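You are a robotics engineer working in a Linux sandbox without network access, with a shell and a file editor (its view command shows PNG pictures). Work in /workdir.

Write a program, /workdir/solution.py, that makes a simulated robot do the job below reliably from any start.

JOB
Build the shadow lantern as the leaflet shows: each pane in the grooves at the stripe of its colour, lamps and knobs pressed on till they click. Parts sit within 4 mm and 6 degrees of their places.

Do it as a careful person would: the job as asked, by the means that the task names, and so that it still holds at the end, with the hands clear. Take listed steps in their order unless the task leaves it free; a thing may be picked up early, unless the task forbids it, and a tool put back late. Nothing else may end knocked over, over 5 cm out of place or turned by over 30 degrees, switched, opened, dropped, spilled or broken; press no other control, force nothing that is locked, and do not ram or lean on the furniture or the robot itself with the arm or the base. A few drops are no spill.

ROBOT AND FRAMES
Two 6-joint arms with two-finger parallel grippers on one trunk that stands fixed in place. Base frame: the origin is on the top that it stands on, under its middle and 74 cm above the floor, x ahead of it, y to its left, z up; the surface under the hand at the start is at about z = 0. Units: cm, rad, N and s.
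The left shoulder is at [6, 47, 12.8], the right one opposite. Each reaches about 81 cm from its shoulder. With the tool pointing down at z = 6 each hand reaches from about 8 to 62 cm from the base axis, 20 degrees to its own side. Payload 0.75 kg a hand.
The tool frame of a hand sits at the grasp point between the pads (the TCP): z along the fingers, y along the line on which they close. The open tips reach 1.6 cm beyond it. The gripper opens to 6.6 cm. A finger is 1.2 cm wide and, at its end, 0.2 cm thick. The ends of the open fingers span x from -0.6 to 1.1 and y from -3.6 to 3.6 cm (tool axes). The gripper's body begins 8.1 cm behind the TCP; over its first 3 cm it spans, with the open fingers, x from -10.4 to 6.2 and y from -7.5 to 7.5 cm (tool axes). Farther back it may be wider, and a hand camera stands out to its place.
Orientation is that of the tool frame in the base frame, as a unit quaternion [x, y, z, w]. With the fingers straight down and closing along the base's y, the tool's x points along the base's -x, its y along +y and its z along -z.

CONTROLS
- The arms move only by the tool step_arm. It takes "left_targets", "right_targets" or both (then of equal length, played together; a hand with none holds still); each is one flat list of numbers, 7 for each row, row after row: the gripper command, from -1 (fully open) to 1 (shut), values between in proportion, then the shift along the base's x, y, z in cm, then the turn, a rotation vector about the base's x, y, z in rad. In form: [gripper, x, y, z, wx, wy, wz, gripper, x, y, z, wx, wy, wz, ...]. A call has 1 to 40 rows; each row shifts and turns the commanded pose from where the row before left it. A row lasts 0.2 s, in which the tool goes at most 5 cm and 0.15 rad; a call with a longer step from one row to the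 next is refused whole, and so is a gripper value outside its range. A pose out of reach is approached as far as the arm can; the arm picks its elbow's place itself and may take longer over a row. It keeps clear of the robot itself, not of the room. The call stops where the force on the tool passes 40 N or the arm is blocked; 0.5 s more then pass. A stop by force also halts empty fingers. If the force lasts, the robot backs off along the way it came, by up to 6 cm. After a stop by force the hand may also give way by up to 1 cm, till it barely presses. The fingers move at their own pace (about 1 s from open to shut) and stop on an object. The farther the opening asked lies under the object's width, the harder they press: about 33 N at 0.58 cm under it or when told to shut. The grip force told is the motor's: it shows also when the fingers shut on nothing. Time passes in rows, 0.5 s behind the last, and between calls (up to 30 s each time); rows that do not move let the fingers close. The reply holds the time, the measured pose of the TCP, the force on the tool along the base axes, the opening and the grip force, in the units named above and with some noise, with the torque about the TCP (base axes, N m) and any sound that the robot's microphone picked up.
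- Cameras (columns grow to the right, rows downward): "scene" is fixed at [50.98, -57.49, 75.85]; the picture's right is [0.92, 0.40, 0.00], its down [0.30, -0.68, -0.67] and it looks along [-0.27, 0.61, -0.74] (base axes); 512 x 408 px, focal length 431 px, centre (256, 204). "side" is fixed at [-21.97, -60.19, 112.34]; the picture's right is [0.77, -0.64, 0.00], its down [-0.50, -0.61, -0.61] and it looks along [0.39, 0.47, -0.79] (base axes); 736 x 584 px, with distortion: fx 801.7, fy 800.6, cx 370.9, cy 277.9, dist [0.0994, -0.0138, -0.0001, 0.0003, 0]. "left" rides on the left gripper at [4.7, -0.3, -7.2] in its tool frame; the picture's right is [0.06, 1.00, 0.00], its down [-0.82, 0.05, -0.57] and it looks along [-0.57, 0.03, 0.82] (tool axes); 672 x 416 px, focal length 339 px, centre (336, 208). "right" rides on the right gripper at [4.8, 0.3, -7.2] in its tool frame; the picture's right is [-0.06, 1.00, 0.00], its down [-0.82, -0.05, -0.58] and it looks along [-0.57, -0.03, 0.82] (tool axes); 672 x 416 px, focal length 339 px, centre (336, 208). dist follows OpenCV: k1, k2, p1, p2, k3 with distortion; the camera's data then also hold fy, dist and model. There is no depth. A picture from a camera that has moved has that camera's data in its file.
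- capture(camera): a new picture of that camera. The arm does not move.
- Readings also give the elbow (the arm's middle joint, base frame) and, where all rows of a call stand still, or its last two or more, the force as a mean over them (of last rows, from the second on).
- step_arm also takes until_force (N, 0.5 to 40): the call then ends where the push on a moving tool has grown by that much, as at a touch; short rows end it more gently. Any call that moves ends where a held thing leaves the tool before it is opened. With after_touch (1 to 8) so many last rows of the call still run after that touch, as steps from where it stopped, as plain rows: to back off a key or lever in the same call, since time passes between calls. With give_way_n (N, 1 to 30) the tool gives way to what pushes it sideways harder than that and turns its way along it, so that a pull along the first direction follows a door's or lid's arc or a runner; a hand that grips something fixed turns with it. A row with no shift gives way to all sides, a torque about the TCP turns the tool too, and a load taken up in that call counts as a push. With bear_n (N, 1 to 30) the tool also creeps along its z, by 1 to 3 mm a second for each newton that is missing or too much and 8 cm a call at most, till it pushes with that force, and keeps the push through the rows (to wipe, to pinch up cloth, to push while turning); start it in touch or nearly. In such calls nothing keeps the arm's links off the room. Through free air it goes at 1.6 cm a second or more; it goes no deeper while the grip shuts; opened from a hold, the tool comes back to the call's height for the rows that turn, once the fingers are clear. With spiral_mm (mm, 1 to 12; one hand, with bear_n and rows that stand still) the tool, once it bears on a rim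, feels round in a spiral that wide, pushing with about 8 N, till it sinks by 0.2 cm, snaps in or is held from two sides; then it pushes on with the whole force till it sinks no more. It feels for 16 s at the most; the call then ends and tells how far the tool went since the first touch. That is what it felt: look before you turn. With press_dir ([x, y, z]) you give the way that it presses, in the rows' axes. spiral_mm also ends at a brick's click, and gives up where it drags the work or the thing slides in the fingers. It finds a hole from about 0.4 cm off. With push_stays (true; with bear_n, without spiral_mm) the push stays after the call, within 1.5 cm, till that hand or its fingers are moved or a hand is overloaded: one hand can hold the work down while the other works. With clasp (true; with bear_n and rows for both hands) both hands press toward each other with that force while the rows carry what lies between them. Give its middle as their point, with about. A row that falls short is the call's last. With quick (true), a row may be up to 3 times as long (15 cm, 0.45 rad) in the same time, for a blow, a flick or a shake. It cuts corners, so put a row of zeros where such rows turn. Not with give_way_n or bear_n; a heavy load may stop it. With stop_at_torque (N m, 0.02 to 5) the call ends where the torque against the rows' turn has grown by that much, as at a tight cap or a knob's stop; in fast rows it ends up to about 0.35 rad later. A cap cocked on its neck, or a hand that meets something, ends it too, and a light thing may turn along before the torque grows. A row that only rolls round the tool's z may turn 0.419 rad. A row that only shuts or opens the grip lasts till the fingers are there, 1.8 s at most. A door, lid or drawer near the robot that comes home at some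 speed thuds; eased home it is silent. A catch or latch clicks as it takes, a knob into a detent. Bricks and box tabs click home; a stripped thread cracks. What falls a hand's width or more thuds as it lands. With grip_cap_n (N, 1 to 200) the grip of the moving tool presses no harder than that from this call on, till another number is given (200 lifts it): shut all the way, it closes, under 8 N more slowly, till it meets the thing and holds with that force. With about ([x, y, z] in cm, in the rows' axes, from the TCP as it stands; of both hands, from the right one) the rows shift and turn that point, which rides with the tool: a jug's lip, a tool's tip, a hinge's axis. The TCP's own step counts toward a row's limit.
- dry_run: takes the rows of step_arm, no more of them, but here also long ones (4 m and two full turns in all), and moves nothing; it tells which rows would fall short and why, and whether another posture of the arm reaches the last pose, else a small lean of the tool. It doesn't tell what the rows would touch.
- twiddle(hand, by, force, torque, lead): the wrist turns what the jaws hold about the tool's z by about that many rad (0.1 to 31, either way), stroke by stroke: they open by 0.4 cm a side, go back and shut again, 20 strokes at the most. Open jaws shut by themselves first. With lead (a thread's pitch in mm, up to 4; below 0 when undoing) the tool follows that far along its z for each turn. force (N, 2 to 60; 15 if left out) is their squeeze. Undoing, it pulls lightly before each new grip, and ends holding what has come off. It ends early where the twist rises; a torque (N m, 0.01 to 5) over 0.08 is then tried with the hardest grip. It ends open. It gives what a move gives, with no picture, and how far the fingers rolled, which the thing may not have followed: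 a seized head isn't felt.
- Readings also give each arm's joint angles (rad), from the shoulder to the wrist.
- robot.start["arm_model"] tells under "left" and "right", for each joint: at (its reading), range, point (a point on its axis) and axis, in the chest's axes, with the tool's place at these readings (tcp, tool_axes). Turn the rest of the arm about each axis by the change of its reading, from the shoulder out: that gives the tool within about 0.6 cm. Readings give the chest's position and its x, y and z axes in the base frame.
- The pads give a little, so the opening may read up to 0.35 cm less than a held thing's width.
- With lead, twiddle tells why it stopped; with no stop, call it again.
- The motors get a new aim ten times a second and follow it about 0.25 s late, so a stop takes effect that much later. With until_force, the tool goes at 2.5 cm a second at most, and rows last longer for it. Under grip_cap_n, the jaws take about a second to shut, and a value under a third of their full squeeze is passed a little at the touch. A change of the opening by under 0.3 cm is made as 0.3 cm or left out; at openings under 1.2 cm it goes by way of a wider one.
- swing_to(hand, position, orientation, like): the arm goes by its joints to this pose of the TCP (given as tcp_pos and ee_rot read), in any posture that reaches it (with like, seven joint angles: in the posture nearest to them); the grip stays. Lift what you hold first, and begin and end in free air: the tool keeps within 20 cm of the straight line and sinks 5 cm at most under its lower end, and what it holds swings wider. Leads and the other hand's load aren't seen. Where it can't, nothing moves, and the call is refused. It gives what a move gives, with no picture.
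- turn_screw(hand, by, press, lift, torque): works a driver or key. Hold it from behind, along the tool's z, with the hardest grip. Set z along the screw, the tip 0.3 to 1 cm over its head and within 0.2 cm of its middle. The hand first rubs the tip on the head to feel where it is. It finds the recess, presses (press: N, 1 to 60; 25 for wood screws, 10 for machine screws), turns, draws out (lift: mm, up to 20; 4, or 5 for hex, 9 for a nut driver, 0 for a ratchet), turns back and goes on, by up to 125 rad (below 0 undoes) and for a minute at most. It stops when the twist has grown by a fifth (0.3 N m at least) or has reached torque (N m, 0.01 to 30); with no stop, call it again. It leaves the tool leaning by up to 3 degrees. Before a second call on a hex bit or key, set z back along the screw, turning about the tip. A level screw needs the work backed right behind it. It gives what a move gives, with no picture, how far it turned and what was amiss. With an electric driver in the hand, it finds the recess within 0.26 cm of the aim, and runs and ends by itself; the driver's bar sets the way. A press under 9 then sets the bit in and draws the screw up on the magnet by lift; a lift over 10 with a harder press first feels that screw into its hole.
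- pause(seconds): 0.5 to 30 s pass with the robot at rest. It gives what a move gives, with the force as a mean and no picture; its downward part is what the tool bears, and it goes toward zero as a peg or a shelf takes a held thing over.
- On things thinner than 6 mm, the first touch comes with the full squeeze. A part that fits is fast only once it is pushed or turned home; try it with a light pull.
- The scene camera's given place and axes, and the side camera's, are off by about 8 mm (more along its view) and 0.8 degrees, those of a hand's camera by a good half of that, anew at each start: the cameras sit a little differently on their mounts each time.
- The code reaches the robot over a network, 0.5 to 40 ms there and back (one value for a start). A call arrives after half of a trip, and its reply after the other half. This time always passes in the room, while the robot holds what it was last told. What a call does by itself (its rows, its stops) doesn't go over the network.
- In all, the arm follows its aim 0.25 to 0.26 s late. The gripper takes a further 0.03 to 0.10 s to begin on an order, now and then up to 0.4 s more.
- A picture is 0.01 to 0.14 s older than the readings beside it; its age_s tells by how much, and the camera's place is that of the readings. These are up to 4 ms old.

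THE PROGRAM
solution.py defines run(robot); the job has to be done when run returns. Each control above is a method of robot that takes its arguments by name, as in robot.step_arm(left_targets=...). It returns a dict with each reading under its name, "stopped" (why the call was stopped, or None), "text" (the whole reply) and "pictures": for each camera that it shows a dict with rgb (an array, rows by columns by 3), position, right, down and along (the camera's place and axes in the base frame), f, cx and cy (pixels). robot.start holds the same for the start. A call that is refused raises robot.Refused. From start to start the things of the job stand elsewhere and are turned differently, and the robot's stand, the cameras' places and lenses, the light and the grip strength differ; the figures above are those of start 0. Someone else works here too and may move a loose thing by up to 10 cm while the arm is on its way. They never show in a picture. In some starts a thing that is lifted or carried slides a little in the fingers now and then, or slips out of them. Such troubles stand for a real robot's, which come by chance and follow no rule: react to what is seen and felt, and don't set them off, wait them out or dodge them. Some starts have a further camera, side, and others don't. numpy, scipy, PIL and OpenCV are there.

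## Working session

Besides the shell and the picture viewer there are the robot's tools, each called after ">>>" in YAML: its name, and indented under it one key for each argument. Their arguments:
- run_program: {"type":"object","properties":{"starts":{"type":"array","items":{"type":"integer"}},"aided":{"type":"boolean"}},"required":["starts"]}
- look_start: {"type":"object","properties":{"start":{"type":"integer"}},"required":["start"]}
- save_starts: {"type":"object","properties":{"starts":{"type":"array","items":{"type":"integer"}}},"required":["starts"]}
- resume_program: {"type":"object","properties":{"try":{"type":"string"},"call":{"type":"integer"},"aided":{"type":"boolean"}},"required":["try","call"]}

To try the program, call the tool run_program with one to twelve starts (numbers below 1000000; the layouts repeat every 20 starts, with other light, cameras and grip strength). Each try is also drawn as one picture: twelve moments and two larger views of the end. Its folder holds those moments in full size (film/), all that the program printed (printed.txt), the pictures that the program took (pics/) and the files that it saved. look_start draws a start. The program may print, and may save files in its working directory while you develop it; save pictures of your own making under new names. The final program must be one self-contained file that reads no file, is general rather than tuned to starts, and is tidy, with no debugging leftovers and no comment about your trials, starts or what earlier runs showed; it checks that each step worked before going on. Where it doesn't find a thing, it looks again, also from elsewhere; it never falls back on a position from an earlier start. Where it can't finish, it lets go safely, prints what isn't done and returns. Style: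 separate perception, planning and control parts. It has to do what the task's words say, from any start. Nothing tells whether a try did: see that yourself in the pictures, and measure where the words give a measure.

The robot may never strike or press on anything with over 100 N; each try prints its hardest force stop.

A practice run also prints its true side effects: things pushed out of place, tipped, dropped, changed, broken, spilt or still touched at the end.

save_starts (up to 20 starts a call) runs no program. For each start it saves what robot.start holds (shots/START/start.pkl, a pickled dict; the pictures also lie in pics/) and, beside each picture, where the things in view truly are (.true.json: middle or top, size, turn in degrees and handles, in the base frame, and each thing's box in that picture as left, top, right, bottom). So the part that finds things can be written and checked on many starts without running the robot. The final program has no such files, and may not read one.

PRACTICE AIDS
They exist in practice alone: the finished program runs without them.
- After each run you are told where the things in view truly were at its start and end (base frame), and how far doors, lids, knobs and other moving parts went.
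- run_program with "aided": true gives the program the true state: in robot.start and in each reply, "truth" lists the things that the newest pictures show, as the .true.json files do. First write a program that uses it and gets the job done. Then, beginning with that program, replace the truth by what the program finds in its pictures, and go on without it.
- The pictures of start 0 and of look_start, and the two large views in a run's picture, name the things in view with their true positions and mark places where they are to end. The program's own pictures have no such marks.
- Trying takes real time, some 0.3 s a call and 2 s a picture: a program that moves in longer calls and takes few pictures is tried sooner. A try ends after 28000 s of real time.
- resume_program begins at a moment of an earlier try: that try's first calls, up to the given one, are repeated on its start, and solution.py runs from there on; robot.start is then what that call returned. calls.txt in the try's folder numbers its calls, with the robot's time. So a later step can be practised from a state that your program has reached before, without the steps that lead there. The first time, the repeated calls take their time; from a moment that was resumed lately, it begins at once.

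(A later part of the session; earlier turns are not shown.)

```bash
cd /workdir; cat src/d_fitting.py src/e_kit.py
```

```text
# ======================================================================================
# Perception 3: one joint belief about all poses, corrected by the edges in pictures
# ======================================================================================

class Pose:
    """A link in a chain of rigid transforms."""

    def __init__(self, T):
        self.T = self.mean = T


def composed(chain):
    T = np.eye(4)
    for pose in chain:
        T = T @ pose.T
    return T


def spread(shift, rise, lean, turn):
    """Standard deviations for a pose whose z is upright: cm, cm, degrees, degrees."""
    return np.array([shift, shift, rise, lean * DEG, lean * DEG, turn * DEG])


class Belief:
    """The uncertain poses, with the joint covariance of their twists."""

    def __init__(self):
        self.poses, self.cov = [], np.zeros((0, 0))

    def _span(self, pose):
        return 6 * self.poses.index(pose) + np.arange(6)

    def add(self, T, deviations):
        self.poses.append(Pose(T))
        self.cov = np.pad(self.cov, (0, 6))
        self.loosen(self.poses[-1], deviations)
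        return self.poses[-1]

    def drop(self, pose):
        if pose in self.poses:
            span = self._span(pose)
            self.cov = np.delete(np.delete(self.cov, span, 0), span, 1)
            self.poses.remove(pose)

    def loosen(self, pose, deviations):
        span = self._span(pose)
        self.cov[span, span] += np.square(deviations)

    def sensitivity(self, viewer, chain):
        """How a chain's end moves against a viewer's, in its own axes, with all the twists."""
        result = np.zeros((6, len(self.cov)))
        from_world = inverse(composed(chain))
        for poses, sign in ((chain, 1), (viewer, -1)):
            T = from_world
            for pose in poses:
                T = T @ pose.T
                if pose in self.poses:
                    result[:, self._span(pose)] += sign * adjoint(T)
        return result

    def try_out(self, twists):
        for pose, twist in zip(self.poses, np.reshape(twists, (-1, 6))):
            pose.T = nudged(pose.mean, twist)

    def revert(self):
        for pose in self.poses:
            pose.T = pose.mean

    def accept(self, fit):
        self.try_out(fit.twists)
        self.cov = self.informed(fit.information)
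        for pose in self.poses:
            pose.mean = pose.T

    def informed(self, information):
        cov = np.linalg.solve(np.eye(len(self.cov)) + self.cov @ information, self.cov)
        return (cov + cov.T) / 2


class Item:
    """A shape at the end of a chain of poses. It is fitted, or it only hides others."""

    def __init__(self, shape, chain, fitted=True, margin=0.1, owner=None):
        self.shape, self.chain, self.fitted, self.margin, self.owner = shape, tuple(chain), fitted, margin, owner

    @property
    def T(self):
        return composed(self.chain)


class Shot:
    """A picture, the chain of poses that leads to its camera, and the items it may show."""

    def __init__(self, picture, chain, items=()):
        self.rgb = None
        if "rgb" in picture:
            self.rgb = np.asarray(picture["rgb"], np.float32)
            self.log = np.log(cv2.GaussianBlur(self.rgb, (0, 0), 1.3) + 14)
        self.focal, self.centre = picture["f"], np.array([picture["cx"], picture["cy"]]) - 0.5
        self.size = 2 * self.centre + 1
        self.chain, self.items = tuple(chain), list(items)
        self.freeze()

    def freeze(self):
        """Notes where the camera and the items are by the present poses."""
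        self.T = composed(self.chain)
        self.placed = {item: inverse(self.T) @ item.T for item in self.items}

    def pixels(self, seen):
        return seen[..., :2] / np.maximum(seen[..., 2:], 1e-3) * self.focal + self.centre

    def project(self, points):
        return self.pixels(apply(inverse(self.T), points))

    def inside(self, pixels, border=3):
        return ((pixels > border) & (pixels < self.size - 1 - border)).all(-1)

    def hidden(self, seen, owner=None):
        """Which of these points, in the camera's frame, lie behind some item."""
        result, ways = np.zeros(len(seen), bool), unit(seen)
        for item, T in self.placed.items():
            low, high = item.shape.hull.low.min(0), item.shape.hull.high.max(0)
            middle, bound = apply(T, (low + high) / 2), np.linalg.norm(high - low) / 2 + item.margin
            near = np.flatnonzero(~result & (middle @ middle - (ways @ middle) ** 2 < bound ** 2))
            rays, eye = seen[near] @ T[:3, :3], -T[:3, 3] @ T[:3, :3]
            for solid in item.shape.solids if len(near) else ():
                planes = solid.planes
                room = (-0.05 if item is owner else item.margin) - planes[:, 3] - planes[:, :3] @ eye
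                speed = rays @ planes[:, :3].T + 1e-12
                when = room / speed
                enter = np.where(speed < 0, when, 0).max(1)
                result[near[enter < np.where(speed > 0, when, 1).min(1).clip(max=1)]] = True
        return result


def sample(image, points):
    points = np.asarray(points, np.float32)
    return cv2.remap(image, points[..., 0], points[..., 1], cv2.INTER_LINEAR, borderMode=cv2.BORDER_REPLICATE)


class Contour:
    """The visible edge points of one item in one shot, and where the picture has them."""

    BIAS = np.array([0.35, 0.15, 0.15])  # px, common to all points: across the edges, rightward, downward

    def __init__(self, shot, item, gap=3.5, framed=True):
        self.shot, self.item = shot, item
        T = shot.placed[item]
        rows, shown = item.shape.outline(inverse(T)[:3, 3])
        seen = apply(T, rows[:, :3])
        pixel = shot.pixels(seen)
        along, inward = (shot.pixels(seen + 0.01 * rows[:, k:k + 3] @ T[:3, :3].T) - pixel for k in (3, 6))
        length = np.linalg.norm(along, axis=1) * 100 * rows[:, 10]
        index = np.flatnonzero(shown & (seen[:, 2] > 2) & (shot.inside(pixel) | (not framed)))
        index = index[np.diff(np.cumsum(np.minimum(length[index], gap)) // gap, prepend=0) > 0]
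        self.index = index = index[~shot.hidden(seen[index], item)]
        self.points, self.kind = rows[index, :3], rows[index, 9].astype(int)
        self.pixel, self.along = pixel[index], unit(along[index])
        normal = self.along[:, ::-1] * (1, -1)
        self.normal = normal * np.sign((normal * inward[index]).sum(1, keepdims=True) + 1e-12)
        self.target, self.quality = self.pixel, np.zeros(len(index))

    def __len__(self):
        return len(self.index)

    def contrast(self, inner, outer):
        """How well the log colours on both sides suit each point's kind, from -1 to 1."""
        change = inner - outer
        signed = (change @ CONTRASTS[self.kind][:, :, None])[..., 0]
        signed[self.kind == ANY] = 2 * np.linalg.norm(change[self.kind == ANY], axis=-1)
        return np.tanh(signed * 1.5)

    def support(self, at, span):
        """The contrast found with the points at these pixels, given as points x trials x 2."""
        normal = span * self.normal[:, None]
        return self.contrast(sample(self.shot.log, at + normal), sample(self.shot.log, at - normal))

    def match(self, reach):
        """Finds the best edge across each point, within about reach pixels."""
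        steps = np.arange(-np.ceil(reach) - 4, np.ceil(reach) + 5)
        across = self.pixel[:, None] + steps[:, None] * self.normal[:, None]
        colour = sum(sample(self.shot.rgb, across + k * self.along[:, None]) for k in (-1.5, -0.5, 0.5, 1.5)) / 4
        slope = np.linalg.norm(colour[:, 2:] - colour[:, :-2], axis=2) / 2
        before, peak, after = slope[:, :-2], slope[:, 1:-1], slope[:, 2:]
        log = np.log(colour + 14)
        quality = self.contrast(log[:, 3:-1] + log[:, 4:], log[:, 1:-3] + log[:, :-4]).clip(0)
        quality *= (peak >= before) & (peak > after)
        quality *= np.clip((peak - 2) / 5, 0, 1)
        place = steps[2:-2] + 0.5 * (before - after) / np.minimum(before - 2 * peak + after, -1e-6)
        best = (quality * np.sqrt(peak) * np.exp(-np.minimum((place / reach) ** 2, 30))).argmax(1)
        rows = np.arange(len(best))
        self.quality = quality[rows, best]
        self.target = self.pixel + (place[rows, best] * (self.quality > 0))[:, None] * self.normal

    def flow(self):
        """The derivatives of the points' pixels by the item's twist."""
        T = self.shot.placed[self.item]
        seen = apply(T, self.points)
        lens = np.zeros((len(seen), 2, 3))
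        lens[:, 0, 0] = lens[:, 1, 1] = 1
        lens[:, :, 2] = -seen[:, :2] / seen[:, 2:]
        lens = lens @ T[:3, :3] * (self.shot.focal / seen[:, 2, None, None])
        return np.concatenate([lens, np.cross(self.points[:, None], lens)], 2)

    def misses(self):
        return ((self.target - self.shot.pixels(apply(self.shot.placed[self.item], self.points))) * self.normal).sum(1)

    def evidence(self, weight):
        """The information on the item's twist and the pull on it, less what a bias would explain."""
        slope = np.c_[np.einsum("nj,njk->nk", self.normal, self.flow()), np.ones(len(self)), self.normal]
        both = slope.T @ (weight[:, None] * np.c_[slope, self.misses()])
        both = both[:6] - both[:6, 6:9] @ np.linalg.solve(both[6:, 6:9] + np.diag(self.BIAS ** -2), both[6:])
        return both[:, :6], both[:, 9]

    def hits(self):
        """For each point, how surely the picture has its edge where the fit puts it."""
        return np.minimum(self.quality * 2, 1) * (np.abs(self.misses()) < 1.4)


def contours_of(shots, gap=3.5):
    for shot in shots:
        shot.freeze()
    found = [Contour(shot, item, gap) for shot in shots for item in shot.items if item.fitted]
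    return [contour for contour in found if len(contour) > 3]


class Fit:
    """Finds the twists that lay the items' edges on those in the shots; the belief stays as it is."""

    def __init__(self, belief, shots, reaches=(6, 3.5, 2, 1.5), twists=None):
        self.twists = np.zeros(len(belief.cov)) if twists is None else twists
        belief.try_out(self.twists)
        for reach in reaches:
            self.contours = contours_of(shots)
            links = [belief.sensitivity(c.shot.chain, c.item.chain) for c in self.contours]
            for contour in self.contours:
                contour.match(reach)
            for scale in (reach, reach / 2, max(reach / 3, 0.6)):
                self._step(belief, links, scale)
                for shot in shots:
                    shot.freeze()
        self.hits = [contour.hits() for contour in self.contours]
        self.score = sum(hits.sum() for hits in self.hits) - self.strain
        belief.revert()

    def _step(self, belief, links, scale):
        count = len(self.twists)
        self.information, pull = np.zeros((count, count)), np.zeros(count)
        for contour, link in zip(self.contours, links):
            weight = contour.quality / (1 + (contour.misses() / scale) ** 2) ** 1.5 / max(scale, 0.8) ** 2
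            information, push = contour.evidence(weight)
            self.information += link.T @ information @ link
            pull += link.T @ push
        force = np.linalg.solve(np.eye(count) + self.information @ belief.cov, pull + self.information @ self.twists)
        self.twists = belief.cov @ force
        self.strain = force @ self.twists
        belief.try_out(self.twists)

    def share(self, *owners):
        """The share of these owners' visible edge points that were found, and their count."""
        hits = np.concatenate([[]] + [h for c, h in zip(self.contours, self.hits) if c.item.owner in owners])
        return (hits.mean() if len(hits) else 0.0), len(hits)


def search(belief, shots, keep=3, twists=None, cov=None):
    """Like Fit, but first sweeps the poses over all that the belief allows."""
    twists = np.zeros(len(belief.cov)) if twists is None else twists
    belief.try_out(twists)
    contours = contours_of(shots, gap=8)
    if not contours:
        return Fit(belief, shots, (1.5,), twists)
    values, vectors = np.linalg.eigh(belief.cov if cov is None else cov)
    root = vectors * np.sqrt(values.clip(0))
    flows = [c.flow() @ (belief.sensitivity(c.shot.chain, c.item.chain) @ root) for c in contours]
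    across = np.concatenate([np.einsum("nj,njk->nk", c.normal, flow) for c, flow in zip(contours, flows)])
    _, sizes, ways = np.linalg.svd(across / np.sqrt(len(across)), full_matrices=False)
    sizes, ways = sizes[:4], ways[:4]
    pitch = 2.2
    while np.prod(2 * (3 * sizes // pitch) + 1) > 9000:
        pitch *= 1.1
    grid = [np.arange(-(3 * size // pitch), 3 * size // pitch + 1) * pitch / max(size, 1e-6) for size in sizes]
    trials = np.array(list(itertools.product(*grid)))
    trials = trials[np.linalg.norm(trials, axis=1) < 3.3]
    support = -0.5 * np.square(trials).sum(1)
    for contour, flow in zip(contours, flows):
        at = contour.pixel[:, None] + (flow @ ways.T @ trials.T).transpose(0, 2, 1)
        support += (contour.support(at, max(2, pitch * 0.7)) * contour.shot.inside(at, 0)).sum(0)
    fits = []
    while len(fits) < keep and np.isfinite(support.max()):
        k = support.argmax()
        fits.append(Fit(belief, shots, (max(5, pitch * 1.5), 3), twists + root @ (ways.T @ trials[k])))
        taken = np.linalg.norm((trials - trials[k]) * sizes, axis=1) < 2.2 * pitch
        support[taken | (support < 0.7 * support[k])] = -np.inf
    return Fit(belief, shots, (3, 2, 1.5), max(fits, key=lambda fit: fit.score).twists)


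def sweep(shots, shape, level, period, area, pitch):
    """Where in the area an upright shape may stand, by the shots' edges: (x, y, yaw), the best first."""
    reach = np.linalg.norm(shape.corners[:, :2], axis=1).max()
    yaws = np.linspace(0, period, int(period * reach / pitch / 1.3) + 1, endpoint=False)
    tile = int(8 / pitch)
    xs, ys = (low + pitch * np.arange(-((low - high) // (pitch * tile)) * tile) for low, high in area)
    votes, counts = np.zeros((2, len(xs), len(ys), len(yaws)))
    for shot in shots:
        shot.freeze()
        rows, columns = np.mgrid[0:shot.size[1]:4, 0:shot.size[0]:4]
        rays = np.dstack([(np.dstack([columns, rows]) - shot.centre) / shot.focal, np.ones(rows.shape)])
        clear = ~shot.hidden(rays.reshape(-1, 3) * 14).reshape(rows.shape)
        clear = np.pad(clear[1:-1, 1:-1], 1).astype(np.float32)
        alone = copy.copy(shot)
        for i, j in itertools.product(range(0, len(xs), tile), range(0, len(ys), tile)):
            spots = np.array(list(itertools.product(xs[i:i + tile], ys[j:j + tile], [level])))
            middle = spots.mean(0)
            depth = apply(inverse(shot.T), middle)[2]
            if not 8 < depth < 60 or not shot.inside(shot.project(middle), -(4 + reach / 2) * shot.focal / depth):
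                continue
            shifts = ((spots - middle) @ shot.T[:3, :3]).astype(np.float32)
            for k, yaw in enumerate(yaws):
                item = Item(shape, [Pose(upright(*middle, yaw))])
                alone.items = [item]
                alone.freeze()
                contour = Contour(alone, item, max(0.25, reach / 6) * shot.focal / depth, framed=False)
                if len(contour) < 4:
                    continue
                at = shot.pixels(apply(alone.placed[item], contour.points).astype(np.float32)[:, None] + shifts)
                shown = sample(clear, at / 4)
                support = contour.support(at, max(2.0, 0.7 * pitch * shot.focal / depth))
                votes[i:i + tile, j:j + tile, k] += (support * shown).mean(0).reshape(tile, tile)
                counts[i:i + tile, j:j + tile, k] += shown.mean(0).reshape(tile, tile)
    score = votes / (counts + 0.6)
    for _ in range(12):
        i, j, k = np.unravel_index(score.argmax(), score.shape)
        if score[i, j, k] < 0.15:
            return
        yield xs[i], ys[j], yaws[k], score[i, j, k]
        near = np.hypot(*np.meshgrid(xs - xs[i], ys - ys[j], indexing="ij")) < max(1.0, reach / 4)
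        score[near[:, :, None] & (np.abs(wrapped(yaws - yaws[k], period or 1)) < 15 * DEG)] = 0


# ======================================================================================
# The kit: how each kind of part rests, is held and is seated
# ======================================================================================

TRAY = 0.4
DECK = 2.22
CORNER = 4.91
SHOULDER = 13.1


@dataclass(eq=False)
class Kind:
    name: str
    shape: Shape
    hand: str
    period: float        # the turn that leaves it the same; 0 for a round part
    rest: float          # the height of its foot as the kit comes
    lift: float = 0      # how far it must rise to come free
    width: float = 0     # between the pads
    pinches: tuple = ()  # (x, y, z, azimuth) of the points where it may be held
    tip: float = 0       # the height of the point that finds the seat
    entry: float = 0     # how far over its seat it first meets the rim
    clear: float = 0     # how far over its seat it may come in from the side
    squeeze: float = 200
    press: float = 0     # the most that its click may take, in N
    host: object = None  # the kind of part that it is set on, if not the base
    span: float = 0      # from its axis to the points that must find the seat

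    @property
    def opening(self):
        return min(OPEN, self.width + 1.6)

    @property
    def release(self):
        return min(OPEN, self.width + 1.0)

    @property
    def gauge(self):
        """Turns a twist of the part into errors in cm that matter at its seat."""
        sway = adjoint(rigid(None, -self.tip * UP))
        return np.diag([1, 1, 0.3, 1.0, 1.0, self.span]) @ sway


BASE = Kind("base", base_shape(), "right", np.pi, 0)
LAMP = Kind("lamp", lamp_shape(), "right", 0, TRAY, 2.0, 1.4, ((0, 0, 1.6, 0),), 0, 1.2, 2.6, press=25)
SPINDLE = Kind("spindle", spindle_shape(), "right", 0, 0.7, 3.2, 1.2, ((0, 0, 9.4, 0),), 0, 1.8, 6.5)
DRUM = Kind("drum", drum_shape(), "right", 0, TRAY, 2.0, 5.8, ((0, 0, 5.2, 0),), 6.0, 2.2, 9.6, squeeze=8, host=SPINDLE)
WHEEL = Kind("vane wheel", wheel_shape(), "right", 0, 1.2, 2.0, 5.5, ((0, 0, 0.6, 0),), 0, 1.2, 2.6, squeeze=8, host=SPINDLE)
POST = Kind("post", post_shape(), "left", np.pi / 2, 0.7, 3.2, 1.76, ((0, 0, 11.2, 0), (0, 0, 11.9, 0)), 0, 1.8, 3.3, span=0.9)
PANE_PINCHES = tuple((0, y, 9.6, np.pi / 2) for y in (0, 1.5, -1.5))
RED_PANE = Kind("red pane", pane_shape(RED), "right", np.pi, 0.7, 3.4, 0.3, PANE_PINCHES, 0, 10.9, 14.0, span=4.3, host=POST)
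YELLOW_PANE = replace(RED_PANE, name="yellow pane", shape=pane_shape(YELLOW))
FRAME = Kind("top frame", frame_shape(), "left", np.pi / 2, 1.15, 2.5, 2.16,
             ((-4.98, 0, 0.5, np.pi / 2), (4.98, 0, 0.5, np.pi / 2)), 0, 2.2, 3.6, span=6.9, host=POST)
KNOB = Kind("knob", knob_shape(), "left", 0, TRAY, 3.5, 1.7, ((0, 0, 1.35, 0),), 0, 1.4, 2.8, press=25, host=POST)

CORNERS = [(x * CORNER, y * CORNER) for x, y in itertools.product((1, -1), repeat=2)]

# The leaflet's steps in their order: each lists kinds of parts with their seats on the base.
LEAFLET = [
    [(LAMP, upright(x, 0, 2.6)) for x in (1.76, -1.76)],
    [(SPINDLE, upright(z=0.4))],
    [(DRUM, upright(z=5.0))],
    [(WHEEL, upright(z=12.0))],
    [(POST, upright(x, y, 0.4)) for x, y in CORNERS],
    [((YELLOW_PANE, RED_PANE)[k % 2], upright(yaw=k * np.pi / 2) @ upright(CORNER, 0, DECK)) for k in range(4)],
    [(FRAME, upright(z=SHOULDER))],
    [(KNOB, upright(x, y, SHOULDER + 0.8)) for x, y in CORNERS],
]


@dataclass(eq=False)
class Stand:
    """A wooden block that holds parts upright in a row of slots."""
    name: str
    shape: Shape
    hand: str
    period: float
    kinds: tuple
    slots: list

    def filled(self, contrast):
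        return Shape.joined([(self.shape, np.eye(4))] + [(self.kinds[0].shape, slot) for slot in self.slots], contrast)


ROW = (-7.5, -2.5, 2.5, 7.5)
PANE_RACK = Stand("pane rack", block_shape(9, 5.4, 2.2), "right", np.pi, (RED_PANE, YELLOW_PANE), [upright(x, 0, 0.3) for x in ROW])
POST_RACK = Stand("post rack", block_shape(9.77, 1.61, 2.0), "left", np.pi, (POST,), [upright(x, 0, 0.3) for x in ROW])
SPINDLE_BLOCK = Stand("spindle block", block_shape(1.39, 1.39, 2.05), "right", np.pi / 2, (SPINDLE,), [upright(z=0.3)])
```

```bash
cd /workdir; cat src/f_arm.py src/g_scene.py
```

```text
# ======================================================================================
# Kinematics: the arm as its motors read it, and as it truly stands
# ======================================================================================

SHOULDERS = {"left": np.array([6, 47, 12.8]), "right": np.array([6, -47, 12.8])}
UPPER_ARM, LOWER_ARM, HAND = np.array([5.955, 0, 30]), 30.0, 19.97
JOINT_LOW = np.array([-2.9, -1.7, 0.5, -2.0, 0.25, -2.9])
JOINT_HIGH = np.array([2.9, 1.17, 2.8, 2.0, 2.1, 2.9])
DOWN = np.diag([-1.0, 1.0, -1.0])
OPEN = 6.6

# How far each link may truly lie from its nominal place, shoulder to tool: cm, then rad.
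LINK_ERRORS = np.array([[0.4, 0.3, 0.12, 0.004, 0.01, 0.02], [0.1, 0.05, 0.05, 0.002, 0.02, 0.002],
                        [0.15, 0.05, 0.1, 0.002, 0.025, 0.002], [0.1, 0.05, 0.1, 0.002, 0.003, 0.05],
                        [0.03, 0.03, 0.03, 0.002, 0.035, 0.002], [0.03, 0.03, 0.03, 0.002, 0.002, 0.04],
                        [0.1, 0.05, 0.1, 0.004, 0.005, 0.002]])
MOUNT_ERROR = np.array([0.4, 0.4, 0.4, 0.008, 0.008, 0.008])
READING_ERROR = np.array([0.02, 0.02, 0.02, 0.0006, 0.0006, 0.0006])


def links(hand, q):
    return [rigid(None, SHOULDERS[hand]), rigid(rot_z(q[0])), rigid(rot_y(q[1]), rot_y(q[1]) @ UPPER_ARM),
            rigid(rot_y(q[2]), rot_y(q[2]) @ UP * LOWER_ARM), rigid(rot_z(q[3])), rigid(rot_y(q[4])),
            rigid(rot_z(q[5]), HAND * UP)]


def forward(hand, q):
    return np.linalg.multi_dot(links(hand, q))


def backward(hand, T):
    """The joint angles for a pose, with the elbow up; None where it is out of reach."""
    wrist = T[:3, 3] - HAND * T[:3, 2] - SHOULDERS[hand]
    upper, crook = np.linalg.norm(UPPER_ARM), np.arctan2(UPPER_ARM[0], UPPER_ARM[2])
    cosine = (wrist @ wrist - upper ** 2 - LOWER_ARM ** 2) / (2 * upper * LOWER_ARM)
    if abs(cosine) > 1:
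        return None
    bend, swing = np.arccos(cosine), np.arctan2(wrist[1], wrist[0])
    pitch = (np.arctan2(np.hypot(*wrist[:2]), wrist[2]) - crook
             - np.arctan2(LOWER_ARM * np.sin(bend), upper + LOWER_ARM * cosine))
    M = (rot_z(swing) @ rot_y(pitch + bend + crook)).T @ T[:3, :3]
    return np.array([swing, pitch, bend + crook, np.arctan2(M[1, 2], M[0, 2]), np.arccos(np.clip(M[2, 2], -1, 1)),
                     np.arctan2(M[2, 1], -M[2, 0])])


def jacobian(hand, q, point):
    """The motion of a point on the tool (3 rows) and the tool's turn (3 rows) with each joint."""
    frames = list(itertools.accumulate(links(hand, q), np.matmul))
    axes = np.array([frame[:3, k] for frame, k in zip(frames, (2, 1, 1, 2, 1, 2))])
    return np.r_[np.cross(axes, point - np.array([frame[:3, 3] for frame in frames[:6]])).T, axes.T]


def read_pose(reply, hand):
    return rigid(Rotation.from_quat(reply[hand + "_ee_rot"]).as_matrix(), reply[hand + "_tcp_pos"])


def camera_pose(picture):
    axes = np.array([picture["right"], picture["down"], picture["along"]]).T
    return rigid(Rotation.from_matrix(axes).as_matrix(), picture["position"])


def tool_turn(azimuth, tilt):
    """The fingers lean from straight down toward the azimuth, with the camera behind them."""
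    return rot_z(azimuth) @ rot_y(-tilt) @ DOWN


class Arm:
    """What is known of one arm: its readings, the errors of its links and its camera's mount."""

    def __init__(self, hand, belief, start):
        self.hand, self.belief = hand, belief
        self.errors = [belief.add(np.eye(4), deviations) for deviations in LINK_ERRORS]
        picture = start["pictures"][hand]
        self.lens = {key: picture[key] for key in ("f", "cx", "cy")}
        self.nominal_mount = inverse(read_pose(start, hand)) @ camera_pose(picture)
        self.mount = belief.add(self.nominal_mount, MOUNT_ERROR)
        self.jitters, self.noted = [], None
        self.read(start)

    def read(self, reply):
        self.q = backward(self.hand, read_pose(reply, self.hand))
        self.gap = reply[self.hand + "_finger_gap"]
        self.force = np.array(reply[self.hand + "_ft_force"])

    def chain(self, q=None):
        nominal = links(self.hand, self.q if q is None else q)
        return tuple(pose for link, error in zip(nominal, self.errors) for pose in (Pose(link), error))

    def stance(self):
        """The chain for the present readings, with their small error as an uncertain pose."""
        if self.noted is None or np.abs(self.q - self.noted[0]).max() > 0.0025:
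            self.jitters.append(self.belief.add(np.eye(4), READING_ERROR))
            if len(self.jitters) > 6:
                self.belief.drop(self.jitters.pop(0))
            self.noted = self.q, self.chain() + (self.jitters[-1],)
        return self.noted[1]

    def pose(self, q=None):
        return composed(self.chain(q))

    def joints_for(self, T):
        """The readings at which the tool truly has this pose; None where it cannot."""
        nominal = shifted(T, 2 * unit(SHOULDERS[self.hand] - T[:3, 3]))
        for _ in range(3):
            q = backward(self.hand, nominal)
            if q is None:
                return None
            nominal = T @ inverse(self.pose(q)) @ nominal
        q = backward(self.hand, nominal)
        return q if q is not None and (q > JOINT_LOW).all() and (q < JOINT_HIGH).all() else None

    def items(self, chain, own_view):
        fingers = [Item(shape, chain + (Pose(upright(y=side * self.gap / 2)),), False, 0.12, self)
                   for side, shape in FINGERS.items()]
        return fingers if own_view else fingers + [Item(PALM, chain, False, 0.3), Item(FOREARM, chain[:8], False, 0.3)]


# ======================================================================================
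# Perception 4: the scene, and finding things in it
# ======================================================================================

AREAS = {"base": ((10, 42), (-14, 10)), "right": ((7, 47), (-48, -8)), "left": ((7, 47), (-2, 42))}
SEEN = 0.55  # the share of a thing's edges that must be found for it to count as seen


class Thing:
    """Something that stands on the table, sits on another thing or is held by an arm."""

    def __init__(self, kind):
        self.kind, self.parent, self.pose, self.offset = kind, None, None, None

    def chain(self, stances=None):
        if isinstance(self.parent, Arm):
            above = stances[self.parent] if stances else self.parent.chain()
        else:
            above = self.parent.chain(stances) if self.parent else ()
        return above + (self.pose, self.offset)

    @property
    def T(self):
        return composed(self.chain())

    @property
    def on_parent(self):
        return self.pose.T @ self.offset.T

    @property
    def middle(self):
        corners = self.kind.shape.corners
        return apply(self.T, (corners.min(0) + corners.max(0)) / 2)

    def hull(self):
        return self.kind.shape.hull.at(self.T)


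class Scene:
    """All that is known of the arms and the things."""

    def __init__(self, robot):
        self.robot, self.belief = robot, Belief()
        self.arms = {hand: Arm(hand, self.belief, robot.start) for hand in SHOULDERS}
        self.things, self.base, self.surveyed, self.depth = [], None, False, 36

    def other(self, arm):
        return next(other for other in self.arms.values() if other is not arm)

    def on(self, parent):
        return [thing for thing in self.things if thing.parent is parent]

    def put(self, thing, T, deviations, parent=None, offset=np.eye(4)):
        """Enters a thing at an uncertain pose on its parent, followed by a fixed offset."""
        self.belief.drop(thing.pose)
        thing.parent, thing.pose, thing.offset = parent, self.belief.add(T, deviations), Pose(offset)
        if thing not in self.things:
            self.things.append(thing)
        return thing

    def forget(self, thing):
        for child in self.on(thing):
            self.forget(child)
        self.belief.drop(thing.pose)
        self.things.remove(thing)

    def photograph(self, arm):
        picture = self.robot.capture(camera=arm.hand)["pictures"][arm.hand]
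        arm.q = backward(arm.hand, camera_pose(picture) @ inverse(arm.nominal_mount))
        return self._shot(picture, arm, {each: each.stance() for each in self.arms.values()})

    def imagine(self, arm, q):
        """The shot, without a picture, that an arm would take in some posture."""
        other = self.other(arm)
        return self._shot(arm.lens, arm, {arm: arm.chain(q), other: other.stance()})

    def _shot(self, picture, arm, stances):
        shot = Shot(picture, stances[arm] + (arm.mount,))
        shot.arm, shot.stances = arm, stances
        shot.bodies = [item for each, chain in stances.items() for item in each.items(chain, each is arm)]
        return shot

    def stage(self, shots, subjects):
        """Fills the shots with all that is known; the subjects (things, or an arm for its fingers) are fitted."""
        for shot in shots:
            shot.items = shot.bodies + [Item(t.kind.shape, t.chain(shot.stances), owner=t) for t in self.things]
            for item in shot.items:
                item.fitted = item.owner in subjects

    def study(self, shots, subjects, method=Fit):
        """Corrects the belief by the subjects that are seen. Gives each one's share of found edges and their count."""
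        subjects, found = list(subjects), {}
        while subjects:
            self.stage(shots, subjects)
            fit = method(self.belief, shots)
            found.update({subject: fit.share(subject) for subject in subjects})
            doubtful = [subject for subject in subjects if found[subject][1] and found[subject][0] < SEEN]
            if not doubtful:
                self.belief.accept(fit)
                break
            subjects.remove(min(doubtful, key=found.get))
        return found

    def vacant(self, hull, allowed=0.3):
        return all(hull.distance(thing.hull(), 1) > -allowed for thing in self.things)

    def find(self, kind, shots, area, count=1, slack=0.5):
        """Looks for free-standing things of a kind and enters those it is sure of."""
        self.stage(shots, ())
        found = []
        for x, y, yaw, _ in sweep(shots, kind.shape, kind.rest, kind.period, area, 0.3 if kind.clear < 3 and 0 < kind.width < 2 else 0.45):
            T = upright(x, y, kind.rest, yaw)
            if len(found) < count and self.vacant(kind.shape.hull.at(T)):
                thing = self.put(Thing(kind), T, spread(slack, 0.06, 0.3, 4 * slack * bool(kind.period)))
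                share, points = self.study(shots, [thing], search)[thing]
                print("   ", kind.name, T[:2, 3].round(1), round(_, 2), round(share, 2), points)
                if share >= SEEN and points >= 12:
                    found.append(thing)
                else:
                    self.forget(thing)
        return found

    def find_stand(self, stand, shots, area):
        """Looks for a stand and enters it with the parts in its slots."""
        self.stage(shots, ())
        filled = Kind(stand.name, stand.filled(WARM if len(stand.kinds) > 1 else RED), stand.hand, stand.period, TRAY)
        holder = next(iter(self.find(filled, shots, area)), None)
        if holder:
            holder.kind = stand
            parts = [self.put(Thing(stand.kinds[0]), slot, spread(0.06, 0.04, 1, 1), holder) for slot in stand.slots]
            for part in parts:
                part.kind = max(stand.kinds, key=lambda kind: self._likeness(part, kind, shots))
            print("      ", [(p.kind.name, np.round(v, 2)) for p, v in self.study(shots, parts).items()])
        return holder

    def _likeness(self, thing, kind, shots):
        thing.kind = kind
        self.stage(shots, [thing])
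        return Fit(self.belief, shots, (3, 2)).share(thing)[0]
```

```bash
cd /workdir; cat src/h_planning.py src/i_drive.py
```

```text
# ======================================================================================
# Planning: free space, routes, viewpoints and grasps
# ======================================================================================

PINCH = np.array([0.35, 0, 1.0])  # the middle of the pads in the tool's frame
ROOM = 1.6                        # the gap kept on the way
TABLE = Solid(list(itertools.product((-60, 120), (-120, 120), (-20, TRAY))))
TRUNK = Solid(list(itertools.product((-5.5, 5.5), (-5.5, 5.5), (0, 12))))
MAST = Solid([(x + lean, y, z) for x, y in itertools.product((-3.5, 3.5), repeat=2) for lean, z in ((0, 12), (-19, 70))])
UNSEEN = Solid(list(itertools.product((8, 50), (-48, 42), (0, 16))))


def leaflet_solid(foot):
    """The leaflet leans back from just behind the parts."""
    return Solid([(x, y, z) for y in (-45, 45) for x, z in ((foot, 0), (foot + 14.4, 32), (foot + 30, 32), (foot + 30, 0))])


def finger_hull(gap):
    return Hull.joined([shape.hull.at(upright(y=side * gap / 2)) for side, shape in FINGERS.items()])


class Space:
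    """The room that one arm has among the things and the other arm, as they are now."""

    def __init__(self, scene, arm, without=(), alone=False):
        self.arm, other = arm, scene.other(arm)
        standing = [thing for thing in scene.things if not isinstance(thing.parent, Arm) and thing not in without]
        furniture = [TABLE, TRUNK, MAST, leaflet_solid(scene.depth + 2)] + [UNSEEN] * (not scene.surveyed)
        self.fixed = Hull.joined([Hull.of(furniture)] + [thing.hull() for thing in standing])
        self.hand = self._loaded(scene, arm)
        self.other = None if alone else self._body(other, self._loaded(scene, other), other.q)

    @staticmethod
    def _loaded(scene, arm):
        return Hull.joined([finger_hull(arm.gap), PALM.hull] + [t.kind.shape.hull.at(t.on_parent) for t in scene.on(arm)])

    @staticmethod
    def _body(arm, hand, q):
        chain = arm.chain(q)
        return Hull.joined([hand.at(composed(chain)), FOREARM.hull.at(composed(chain[:8]))])

    def clearance(self, q, hand=None, limit=ROOM):
        body = self._body(self.arm, hand or self.hand, q)
        gap = body.distance(self.fixed, limit)
        return gap if self.other is None else min(gap, body.distance(self.other, limit + 2) - 2)

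    def _detours(self, q):
        T = self.arm.pose(q)
        inward = unit((SHOULDERS[self.arm.hand] - T[:3, 3]) * (1, 1, 0))
        poses = [shifted(T, rise * UP + back * inward) for rise, back in ((4, 0), (9, 0), (15, 3), (4, 8), (12, 12), (20, 16))]
        return [q for q in map(self.arm.joints_for, poses) if q is not None]

    def route(self, goal):
        """Postures that lead to the goal with room to spare, by the cheapest way that proves free."""
        start, side = self.arm.q, np.sign(SHOULDERS[self.arm.hand][1])
        hubs = [self.arm.joints_for(rigid(tool_turn(-side * azimuth, 0.4), (x, side * y, z)))
                for x, y, z, azimuth in ((25, 22, 28, 0.9), (30, 35, 27, 0.4), (24, 8, 33, 1.1), (22, 25, 38, 0.9))]
        nodes = [start, goal] + [q for q in self._detours(start) + self._detours(goal) + hubs
                                 if q is not None and self.clearance(q) >= ROOM]
        ends = [(self.arm.pose(q), self.clearance(q)) for q in (start, goal)]

        def free(a, b):
            count = int(stride(self.arm.hand, a, b) / 1.2) + 1
            for k in sorted(range(1, count), key=lambda k: -(k & -k)):
                q = a + (b - a) * k / count
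                T = self.arm.pose(q)
                need = min(gap + 0.2 * np.linalg.norm(T[:3, 3] - end[:3, 3]) for end, gap in ends)
                if self.clearance(q) < min(ROOM, need) - 0.1:
                    return False
            return True

        queue, reached = [(0.0, (0,))], set()
        while queue:
            cost, way = heapq.heappop(queue)
            if way[-1] in reached or len(way) > 1 and not free(nodes[way[-2]], nodes[way[-1]]):
                continue
            if way[-1] == 1:
                return [nodes[k] for k in way[1:]]
            reached.add(way[-1])
            for k in set(range(len(nodes))) - reached:
                heapq.heappush(queue, (cost + 4 + stride(self.arm.hand, nodes[way[-1]], nodes[k]), way + (k,)))
        raise Setback(f"the {self.arm.hand} arm has no free way")


def stride(hand, a, b):
    """How far the tool goes between two postures, with a turn counted at the hand's length."""
    step = twist_between(forward(hand, a), forward(hand, b))
    return max(np.linalg.norm(step[:3]), 28 * np.linalg.norm(step[3:]), 25 * np.abs(b - a).max())


def bearing(arm, point):
    x, y, _ = point - SHOULDERS[arm.hand]
    return np.arctan2(y, x)


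def viewpoint(arm, target, swing, tilt, distance):
    """The posture that shows the target over the fingertips; swing and tilt are in degrees."""
    R = tool_turn(bearing(arm, target) + swing * DEG, tilt * DEG)
    eye = target - distance * R @ rot_y(-22 * DEG) @ UP
    return arm.joints_for(rigid(R, eye - R @ arm.mount.T[:3, 3]))


@dataclass
class Plan:
    arm: Arm
    part: Thing
    turn: float       # about the part's axis: the side from which it is taken
    pinch: np.ndarray  # the pads' middle and the tool's axes, in the part's frame so turned
    seat: np.ndarray   # on the base, turned to suit the arm
    cost: float

    def grasp(self):
        return self.part.T @ upright(yaw=self.turn) @ self.pinch @ rigid(None, -PINCH)


def backed(T, distance):
    """A tool pose drawn back and up."""
    return shifted(T, distance * unit(UP - 1.5 * T[:3, 2]))


def effort(space, fingers, poses):
    """How awkward these tool poses are: near things, near the end of the reach, or with a twisted wrist."""
    cost = 0
    for T in poses:
        q = space.arm.joints_for(T)
        if q is None:
            return np.inf
        tight, roomy = fingers.at(T).distance(space.fixed, 1.3), space.clearance(q, PALM.hull, 2.2)
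        if tight < 0.1 or roomy < 0.7:
            return np.inf
        cost = max(cost, 1.5 * (1.3 - tight) ** 2 + (2.2 - roomy) ** 2 + 6 * max(0, 1 - q[2]) ** 2
                   + 0.4 * q[3] ** 2 + 0.05 * q[5] ** 2)
    return cost


def plans_for(scene, arm, parts, seat):
    """The grasps of one arm that serve both where a part stands and at the seat."""
    kind = parts[0].kind
    turns = np.arange(0, 6.28, kind.period or 20 * DEG)
    spaces = {part: Space(scene, arm, [part], alone=True) for part in parts}
    wide, narrow = finger_hull(kind.opening), finger_hull(kind.release)
    for (rank, (x, y, z, azimuth)), tilt in itertools.product(enumerate(kind.pinches), range(0, 61, 5)):
        pinch = rigid(tool_turn(azimuth, tilt * DEG), (x, y, z))
        holds = [upright(yaw=turn) @ pinch @ rigid(None, -PINCH) for turn in turns]
        placing = [effort(spaces[parts[0]], narrow, [shifted(T, kind.clear * UP), T, backed(T, 2), backed(T, 5)])
                   for T in scene.base.T @ seat @ holds]
        for part in parts if np.isfinite(min(placing)) else ():
            taking = [effort(spaces[part], wide, [T, backed(T, 3), backed(T, 6), shifted(T, kind.lift * UP)])
                      for T in part.T @ holds]
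            cost = min(placing) + min(taking) + (tilt / 45) ** 2 + 0.05 * rank
            if np.isfinite(cost):
                yield Plan(arm, part, turns[np.argmin(taking)], pinch, seat @ upright(yaw=turns[np.argmin(placing)]), cost)


def plan_move(scene, parts, seat):
    plans = [plan for arm in scene.arms.values() for plan in plans_for(scene, arm, parts, seat)]
    if not plans:
        raise Setback(f"no grasp of the {parts[0].kind.name} suits its seat")
    return min(plans, key=lambda plan: plan.cost)


def hosts_of(scene, kind, seat):
    """The seated parts that guide a part to its seat."""
    return [thing for thing in scene.on(scene.base)
            if thing.kind is kind.host and np.linalg.norm((thing.on_parent - seat)[:2, 3]) < kind.span + 1.5]


def mouth(scene, plan):
    """The pose in which the part begins to go in, allowing for the lean of what guides it."""
    kind, T = plan.part.kind, shifted(plan.seat, plan.part.kind.entry * UP)
    hosts = hosts_of(scene, kind, plan.seat)
    if hosts:
        tops = np.array([apply(host.on_parent, (T[2, 3] + kind.tip - host.on_parent[2, 3]) * UP) for host in hosts]) @ (1, 1j, 0)
        nominal = np.array([nearest_seat(host) for host in hosts]) @ (1, 1j, 0)
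        twist = np.angle(np.vdot(nominal - nominal.mean(), tops) + 1e-6)
        T = rigid(rot_z(twist) @ T[:3, :3], (tops.mean().real, tops.mean().imag, T[2, 3]))
    return scene.base.T @ T


def nearest_seat(thing):
    seats = [seat[:3, 3] for step in LEAFLET for kind, seat in step if kind is thing.kind]
    return min(seats, key=lambda seat: np.linalg.norm(seat - thing.on_parent[:3, 3]))


def misgiving(scene, plan, cov):
    """How unsure it is where a held part is against its seat, in cm."""
    chain = plan.part.chain({plan.arm: plan.arm.stance()})
    motions = [plan.part.kind.gauge[:5] @ scene.belief.sensitivity(host.chain(), chain)
               for host in hosts_of(scene, plan.part.kind, plan.seat) or [scene.base]]
    return np.sqrt(np.mean([np.trace(motion @ cov @ motion.T) for motion in motions]))


def best_view(scene, plan, subjects):
    """The posture from which the other hand's camera would lessen the misgiving most."""
    observer, kind, belief = scene.other(plan.arm), plan.part.kind, scene.belief
    space, target = Space(scene, observer), apply(plan.part.T, kind.tip * UP)
    best = np.inf, None
    for swing, tilt, distance in itertools.product(range(-90, 91, 18), (10, 30, 48), (17, 24)):
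        postures = (viewpoint(observer, target, swing, tilt, distance + kind.span / 2 + more) for more in (0, 3))
        q = next((q for q in postures if q is not None and space.clearance(q) >= ROOM), None)
        if q is None:
            continue
        shot = scene.imagine(observer, q)
        scene.stage([shot], subjects)
        information = np.zeros_like(belief.cov)
        for contour in contours_of([shot], gap=7):
            link = belief.sensitivity(shot.chain, contour.item.chain)
            information += link.T @ contour.evidence(np.full(len(contour), 0.8))[0] @ link
        doubt = misgiving(scene, plan, belief.informed(information))
        if doubt < best[0]:
            best = doubt, q
    return best


# ======================================================================================
# Control 1: moving soft, sticky joints
# ======================================================================================

class Setback(Exception):
    """A step did not go as planned; it may be tried again."""


class Drive:
    """Commands one arm. A joint rests at its command less a sag and less a drag against its last motion."""

    SAG = np.array([0, -8, 15, 0, -25, 0]) * 1e-3
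    DRAG = np.array([3, 10.5, 8.5, 3, 3, 3.5]) * 1e-3
    SCATTER = np.array([1.2, 1.8, 1.8, 2.5, 2.5, 3]) * 1e-3
    STIFFNESS = np.array([43, 265, 227, 10, 37, 10]) * 100.0  # N cm / rad
    RUN_UP = np.array([6, 8, 8, 12, 12, 14]) * 1e-3

    def __init__(self, robot, arm, arms, start):
        self.robot, self.arm, self.arms, self.hand = robot, arm, arms, arm.hand
        self.aim = rigid(DOWN, start[arm.hand + "_tcp_pos"])
        self.sag, self.doubt = self.SAG.copy(), np.full(6, 0.01 ** 2)
        self.grip, self.sounds = -1.0, []

    def send(self, commands, **options):
        """Plays joint commands, one for each row."""
        for first in range(0, len(commands), 40):
            rows, aims = [], [self.aim] + [forward(self.hand, c) for c in commands[first:first + 40]]
            for a, b in zip(aims, aims[1:]):
                rows += [self.grip, *(b[:3, 3] - a[:3, 3]), *rotvec(b[:3, :3] @ a[:3, :3].T)]
            self._call(rows, **options)
            self.aim = aims[-1]

    def _call(self, rows, **options):
        reply = self.robot.step_arm(**{self.hand + "_targets": [float(x) for x in rows]}, **options)
        for arm in self.arms:
            arm.read(reply)
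        self.sounds += [line for line in reply["text"].splitlines() if "sound" in line or "hear" in line]
        if reply["stopped"] or "out of reach" in reply["text"]:
            self.aim = forward(self.hand, self.arm.q + self.sag)
            self.doubt += 0.02 ** 2
            raise Setback(f"the {self.hand} arm was stopped ({reply['stopped']})")

    def _learn(self, goal, ways, travel):
        """Corrects the sag of the joints that came to rest after a run in a known direction."""
        self.doubt += (0.0007 + 0.02 * travel) ** 2
        gain = self.doubt / (self.doubt + self.SCATTER ** 2) * (ways != 0)
        self.sag += gain * (goal - self.arm.q)
        self.doubt *= 1 - gain

    def follow(self, path, pace, free=True):
        """Goes along postures at about pace cm a row; free says that nothing is touched."""
        start, commands, ways = self.arm.q, [], np.zeros(6)
        for a, b in zip([start, *path], path):
            ways = np.sign(b - a) * (np.abs(b - a) + np.abs(path[-1] - start) > 0.005)
            count = int(stride(self.hand, a, b) / pace * (1.5 if pace > 1 else 1)) + 1
            share = np.arange(1, count + 1) / count
            share = (1 - np.cos(np.pi * share)) / 2 if pace > 1 else share
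            commands += list(a + share[:, None] * (b - a) + self.sag + self.DRAG * ways)
        self.send(commands + commands[-1:] * (2 if pace > 1 else 1) + [path[-1] + self.sag] * free)
        if free:
            self._learn(path[-1], ways * (np.abs(path[-1] - start) > 0.004), np.abs(path[-1] - start).max())

    def line(self, T, pace=0.8, free=True):
        """Takes the tool straight to a pose."""
        here = self.arm.pose()
        twist = twist_between(here, T)
        count = int(np.linalg.norm(twist[:3]) / 1.5) + 1
        path = [self.arm.joints_for(nudged(here, twist * k / count)) for k in range(1, count + 1)]
        if any(q is None for q in path):
            raise Setback(f"a straight move is beyond the {self.hand} arm's reach")
        self.follow(path, pace, free)

    def run_up(self, goal, moving):
        """Brings some joints to their goal from a little way off, since they cannot creep; the rest stay."""
        ways = np.array([1, 1, 1, 1, 1, 1]) * moving
        goal = np.where(moving, goal, self.arm.q)
        back, there = goal - ways * (self.RUN_UP + self.DRAG), goal + ways * self.DRAG
        self.send(list(np.array([back, back, (goal + there) / 2, there, there, there, goal]) + self.sag))
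        self._learn(goal, ways, 0)

    def settle(self, goal, gauge, tolerance, tries=10):
        """Runs up to the goal again and again, with the joints that matter most, till the gauged error is small."""
        choices = [np.insert(np.array(mask, bool), 1, False) for mask in itertools.product((0, 1), repeat=5)][1:]
        for _ in range(tries):
            error = gauge @ (self.arm.q - goal)
            if np.linalg.norm(error) < tolerance:
                break

            def outlook(moving):
                step = -np.linalg.solve((gauge * moving).T @ (gauge * moving) + 4 * np.eye(6), moving * (error @ gauge))
                return np.sum((error + gauge @ step) ** 2) + np.sum((gauge * self.SCATTER * moving) ** 2), step

            moving = min(choices, key=lambda moving: outlook(moving)[0])
            self.run_up(self.arm.q + outlook(moving)[1], moving)
            print("      settle", moving.astype(int), (10 * error).round(1), "->", (10 * gauge @ (self.arm.q - goal)).round(1))

    def nod(self, angle, free):
        """Moves the shoulder alone, so that the other joints stay exactly where they are."""
        self.follow([np.where(np.arange(6) == 1, angle, self.arm.q)], 0.35, free)

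    def push(self, point, force):
        """Bears down at a point on the tool, with each joint commanded just so far that the tool keeps its pose."""
        lead = -force * jacobian(self.hand, self.arm.q, point)[2] / self.STIFFNESS
        start, end = backward(self.hand, self.aim), self.arm.q + self.sag + lead
        self.send([start + (end - start) * share for share in (0.25, 0.5, 0.75, 1, 1)])

    def relax(self):
        self.send([self.arm.q + self.sag])

    def fingers(self, gap, squeeze=200):
        self.grip = float(np.clip(1 - 2 * gap / OPEN, -1, 1))
        self._call([self.grip, 0, 0, 0, 0, 0, 0], grip_cap_n=squeeze)
```

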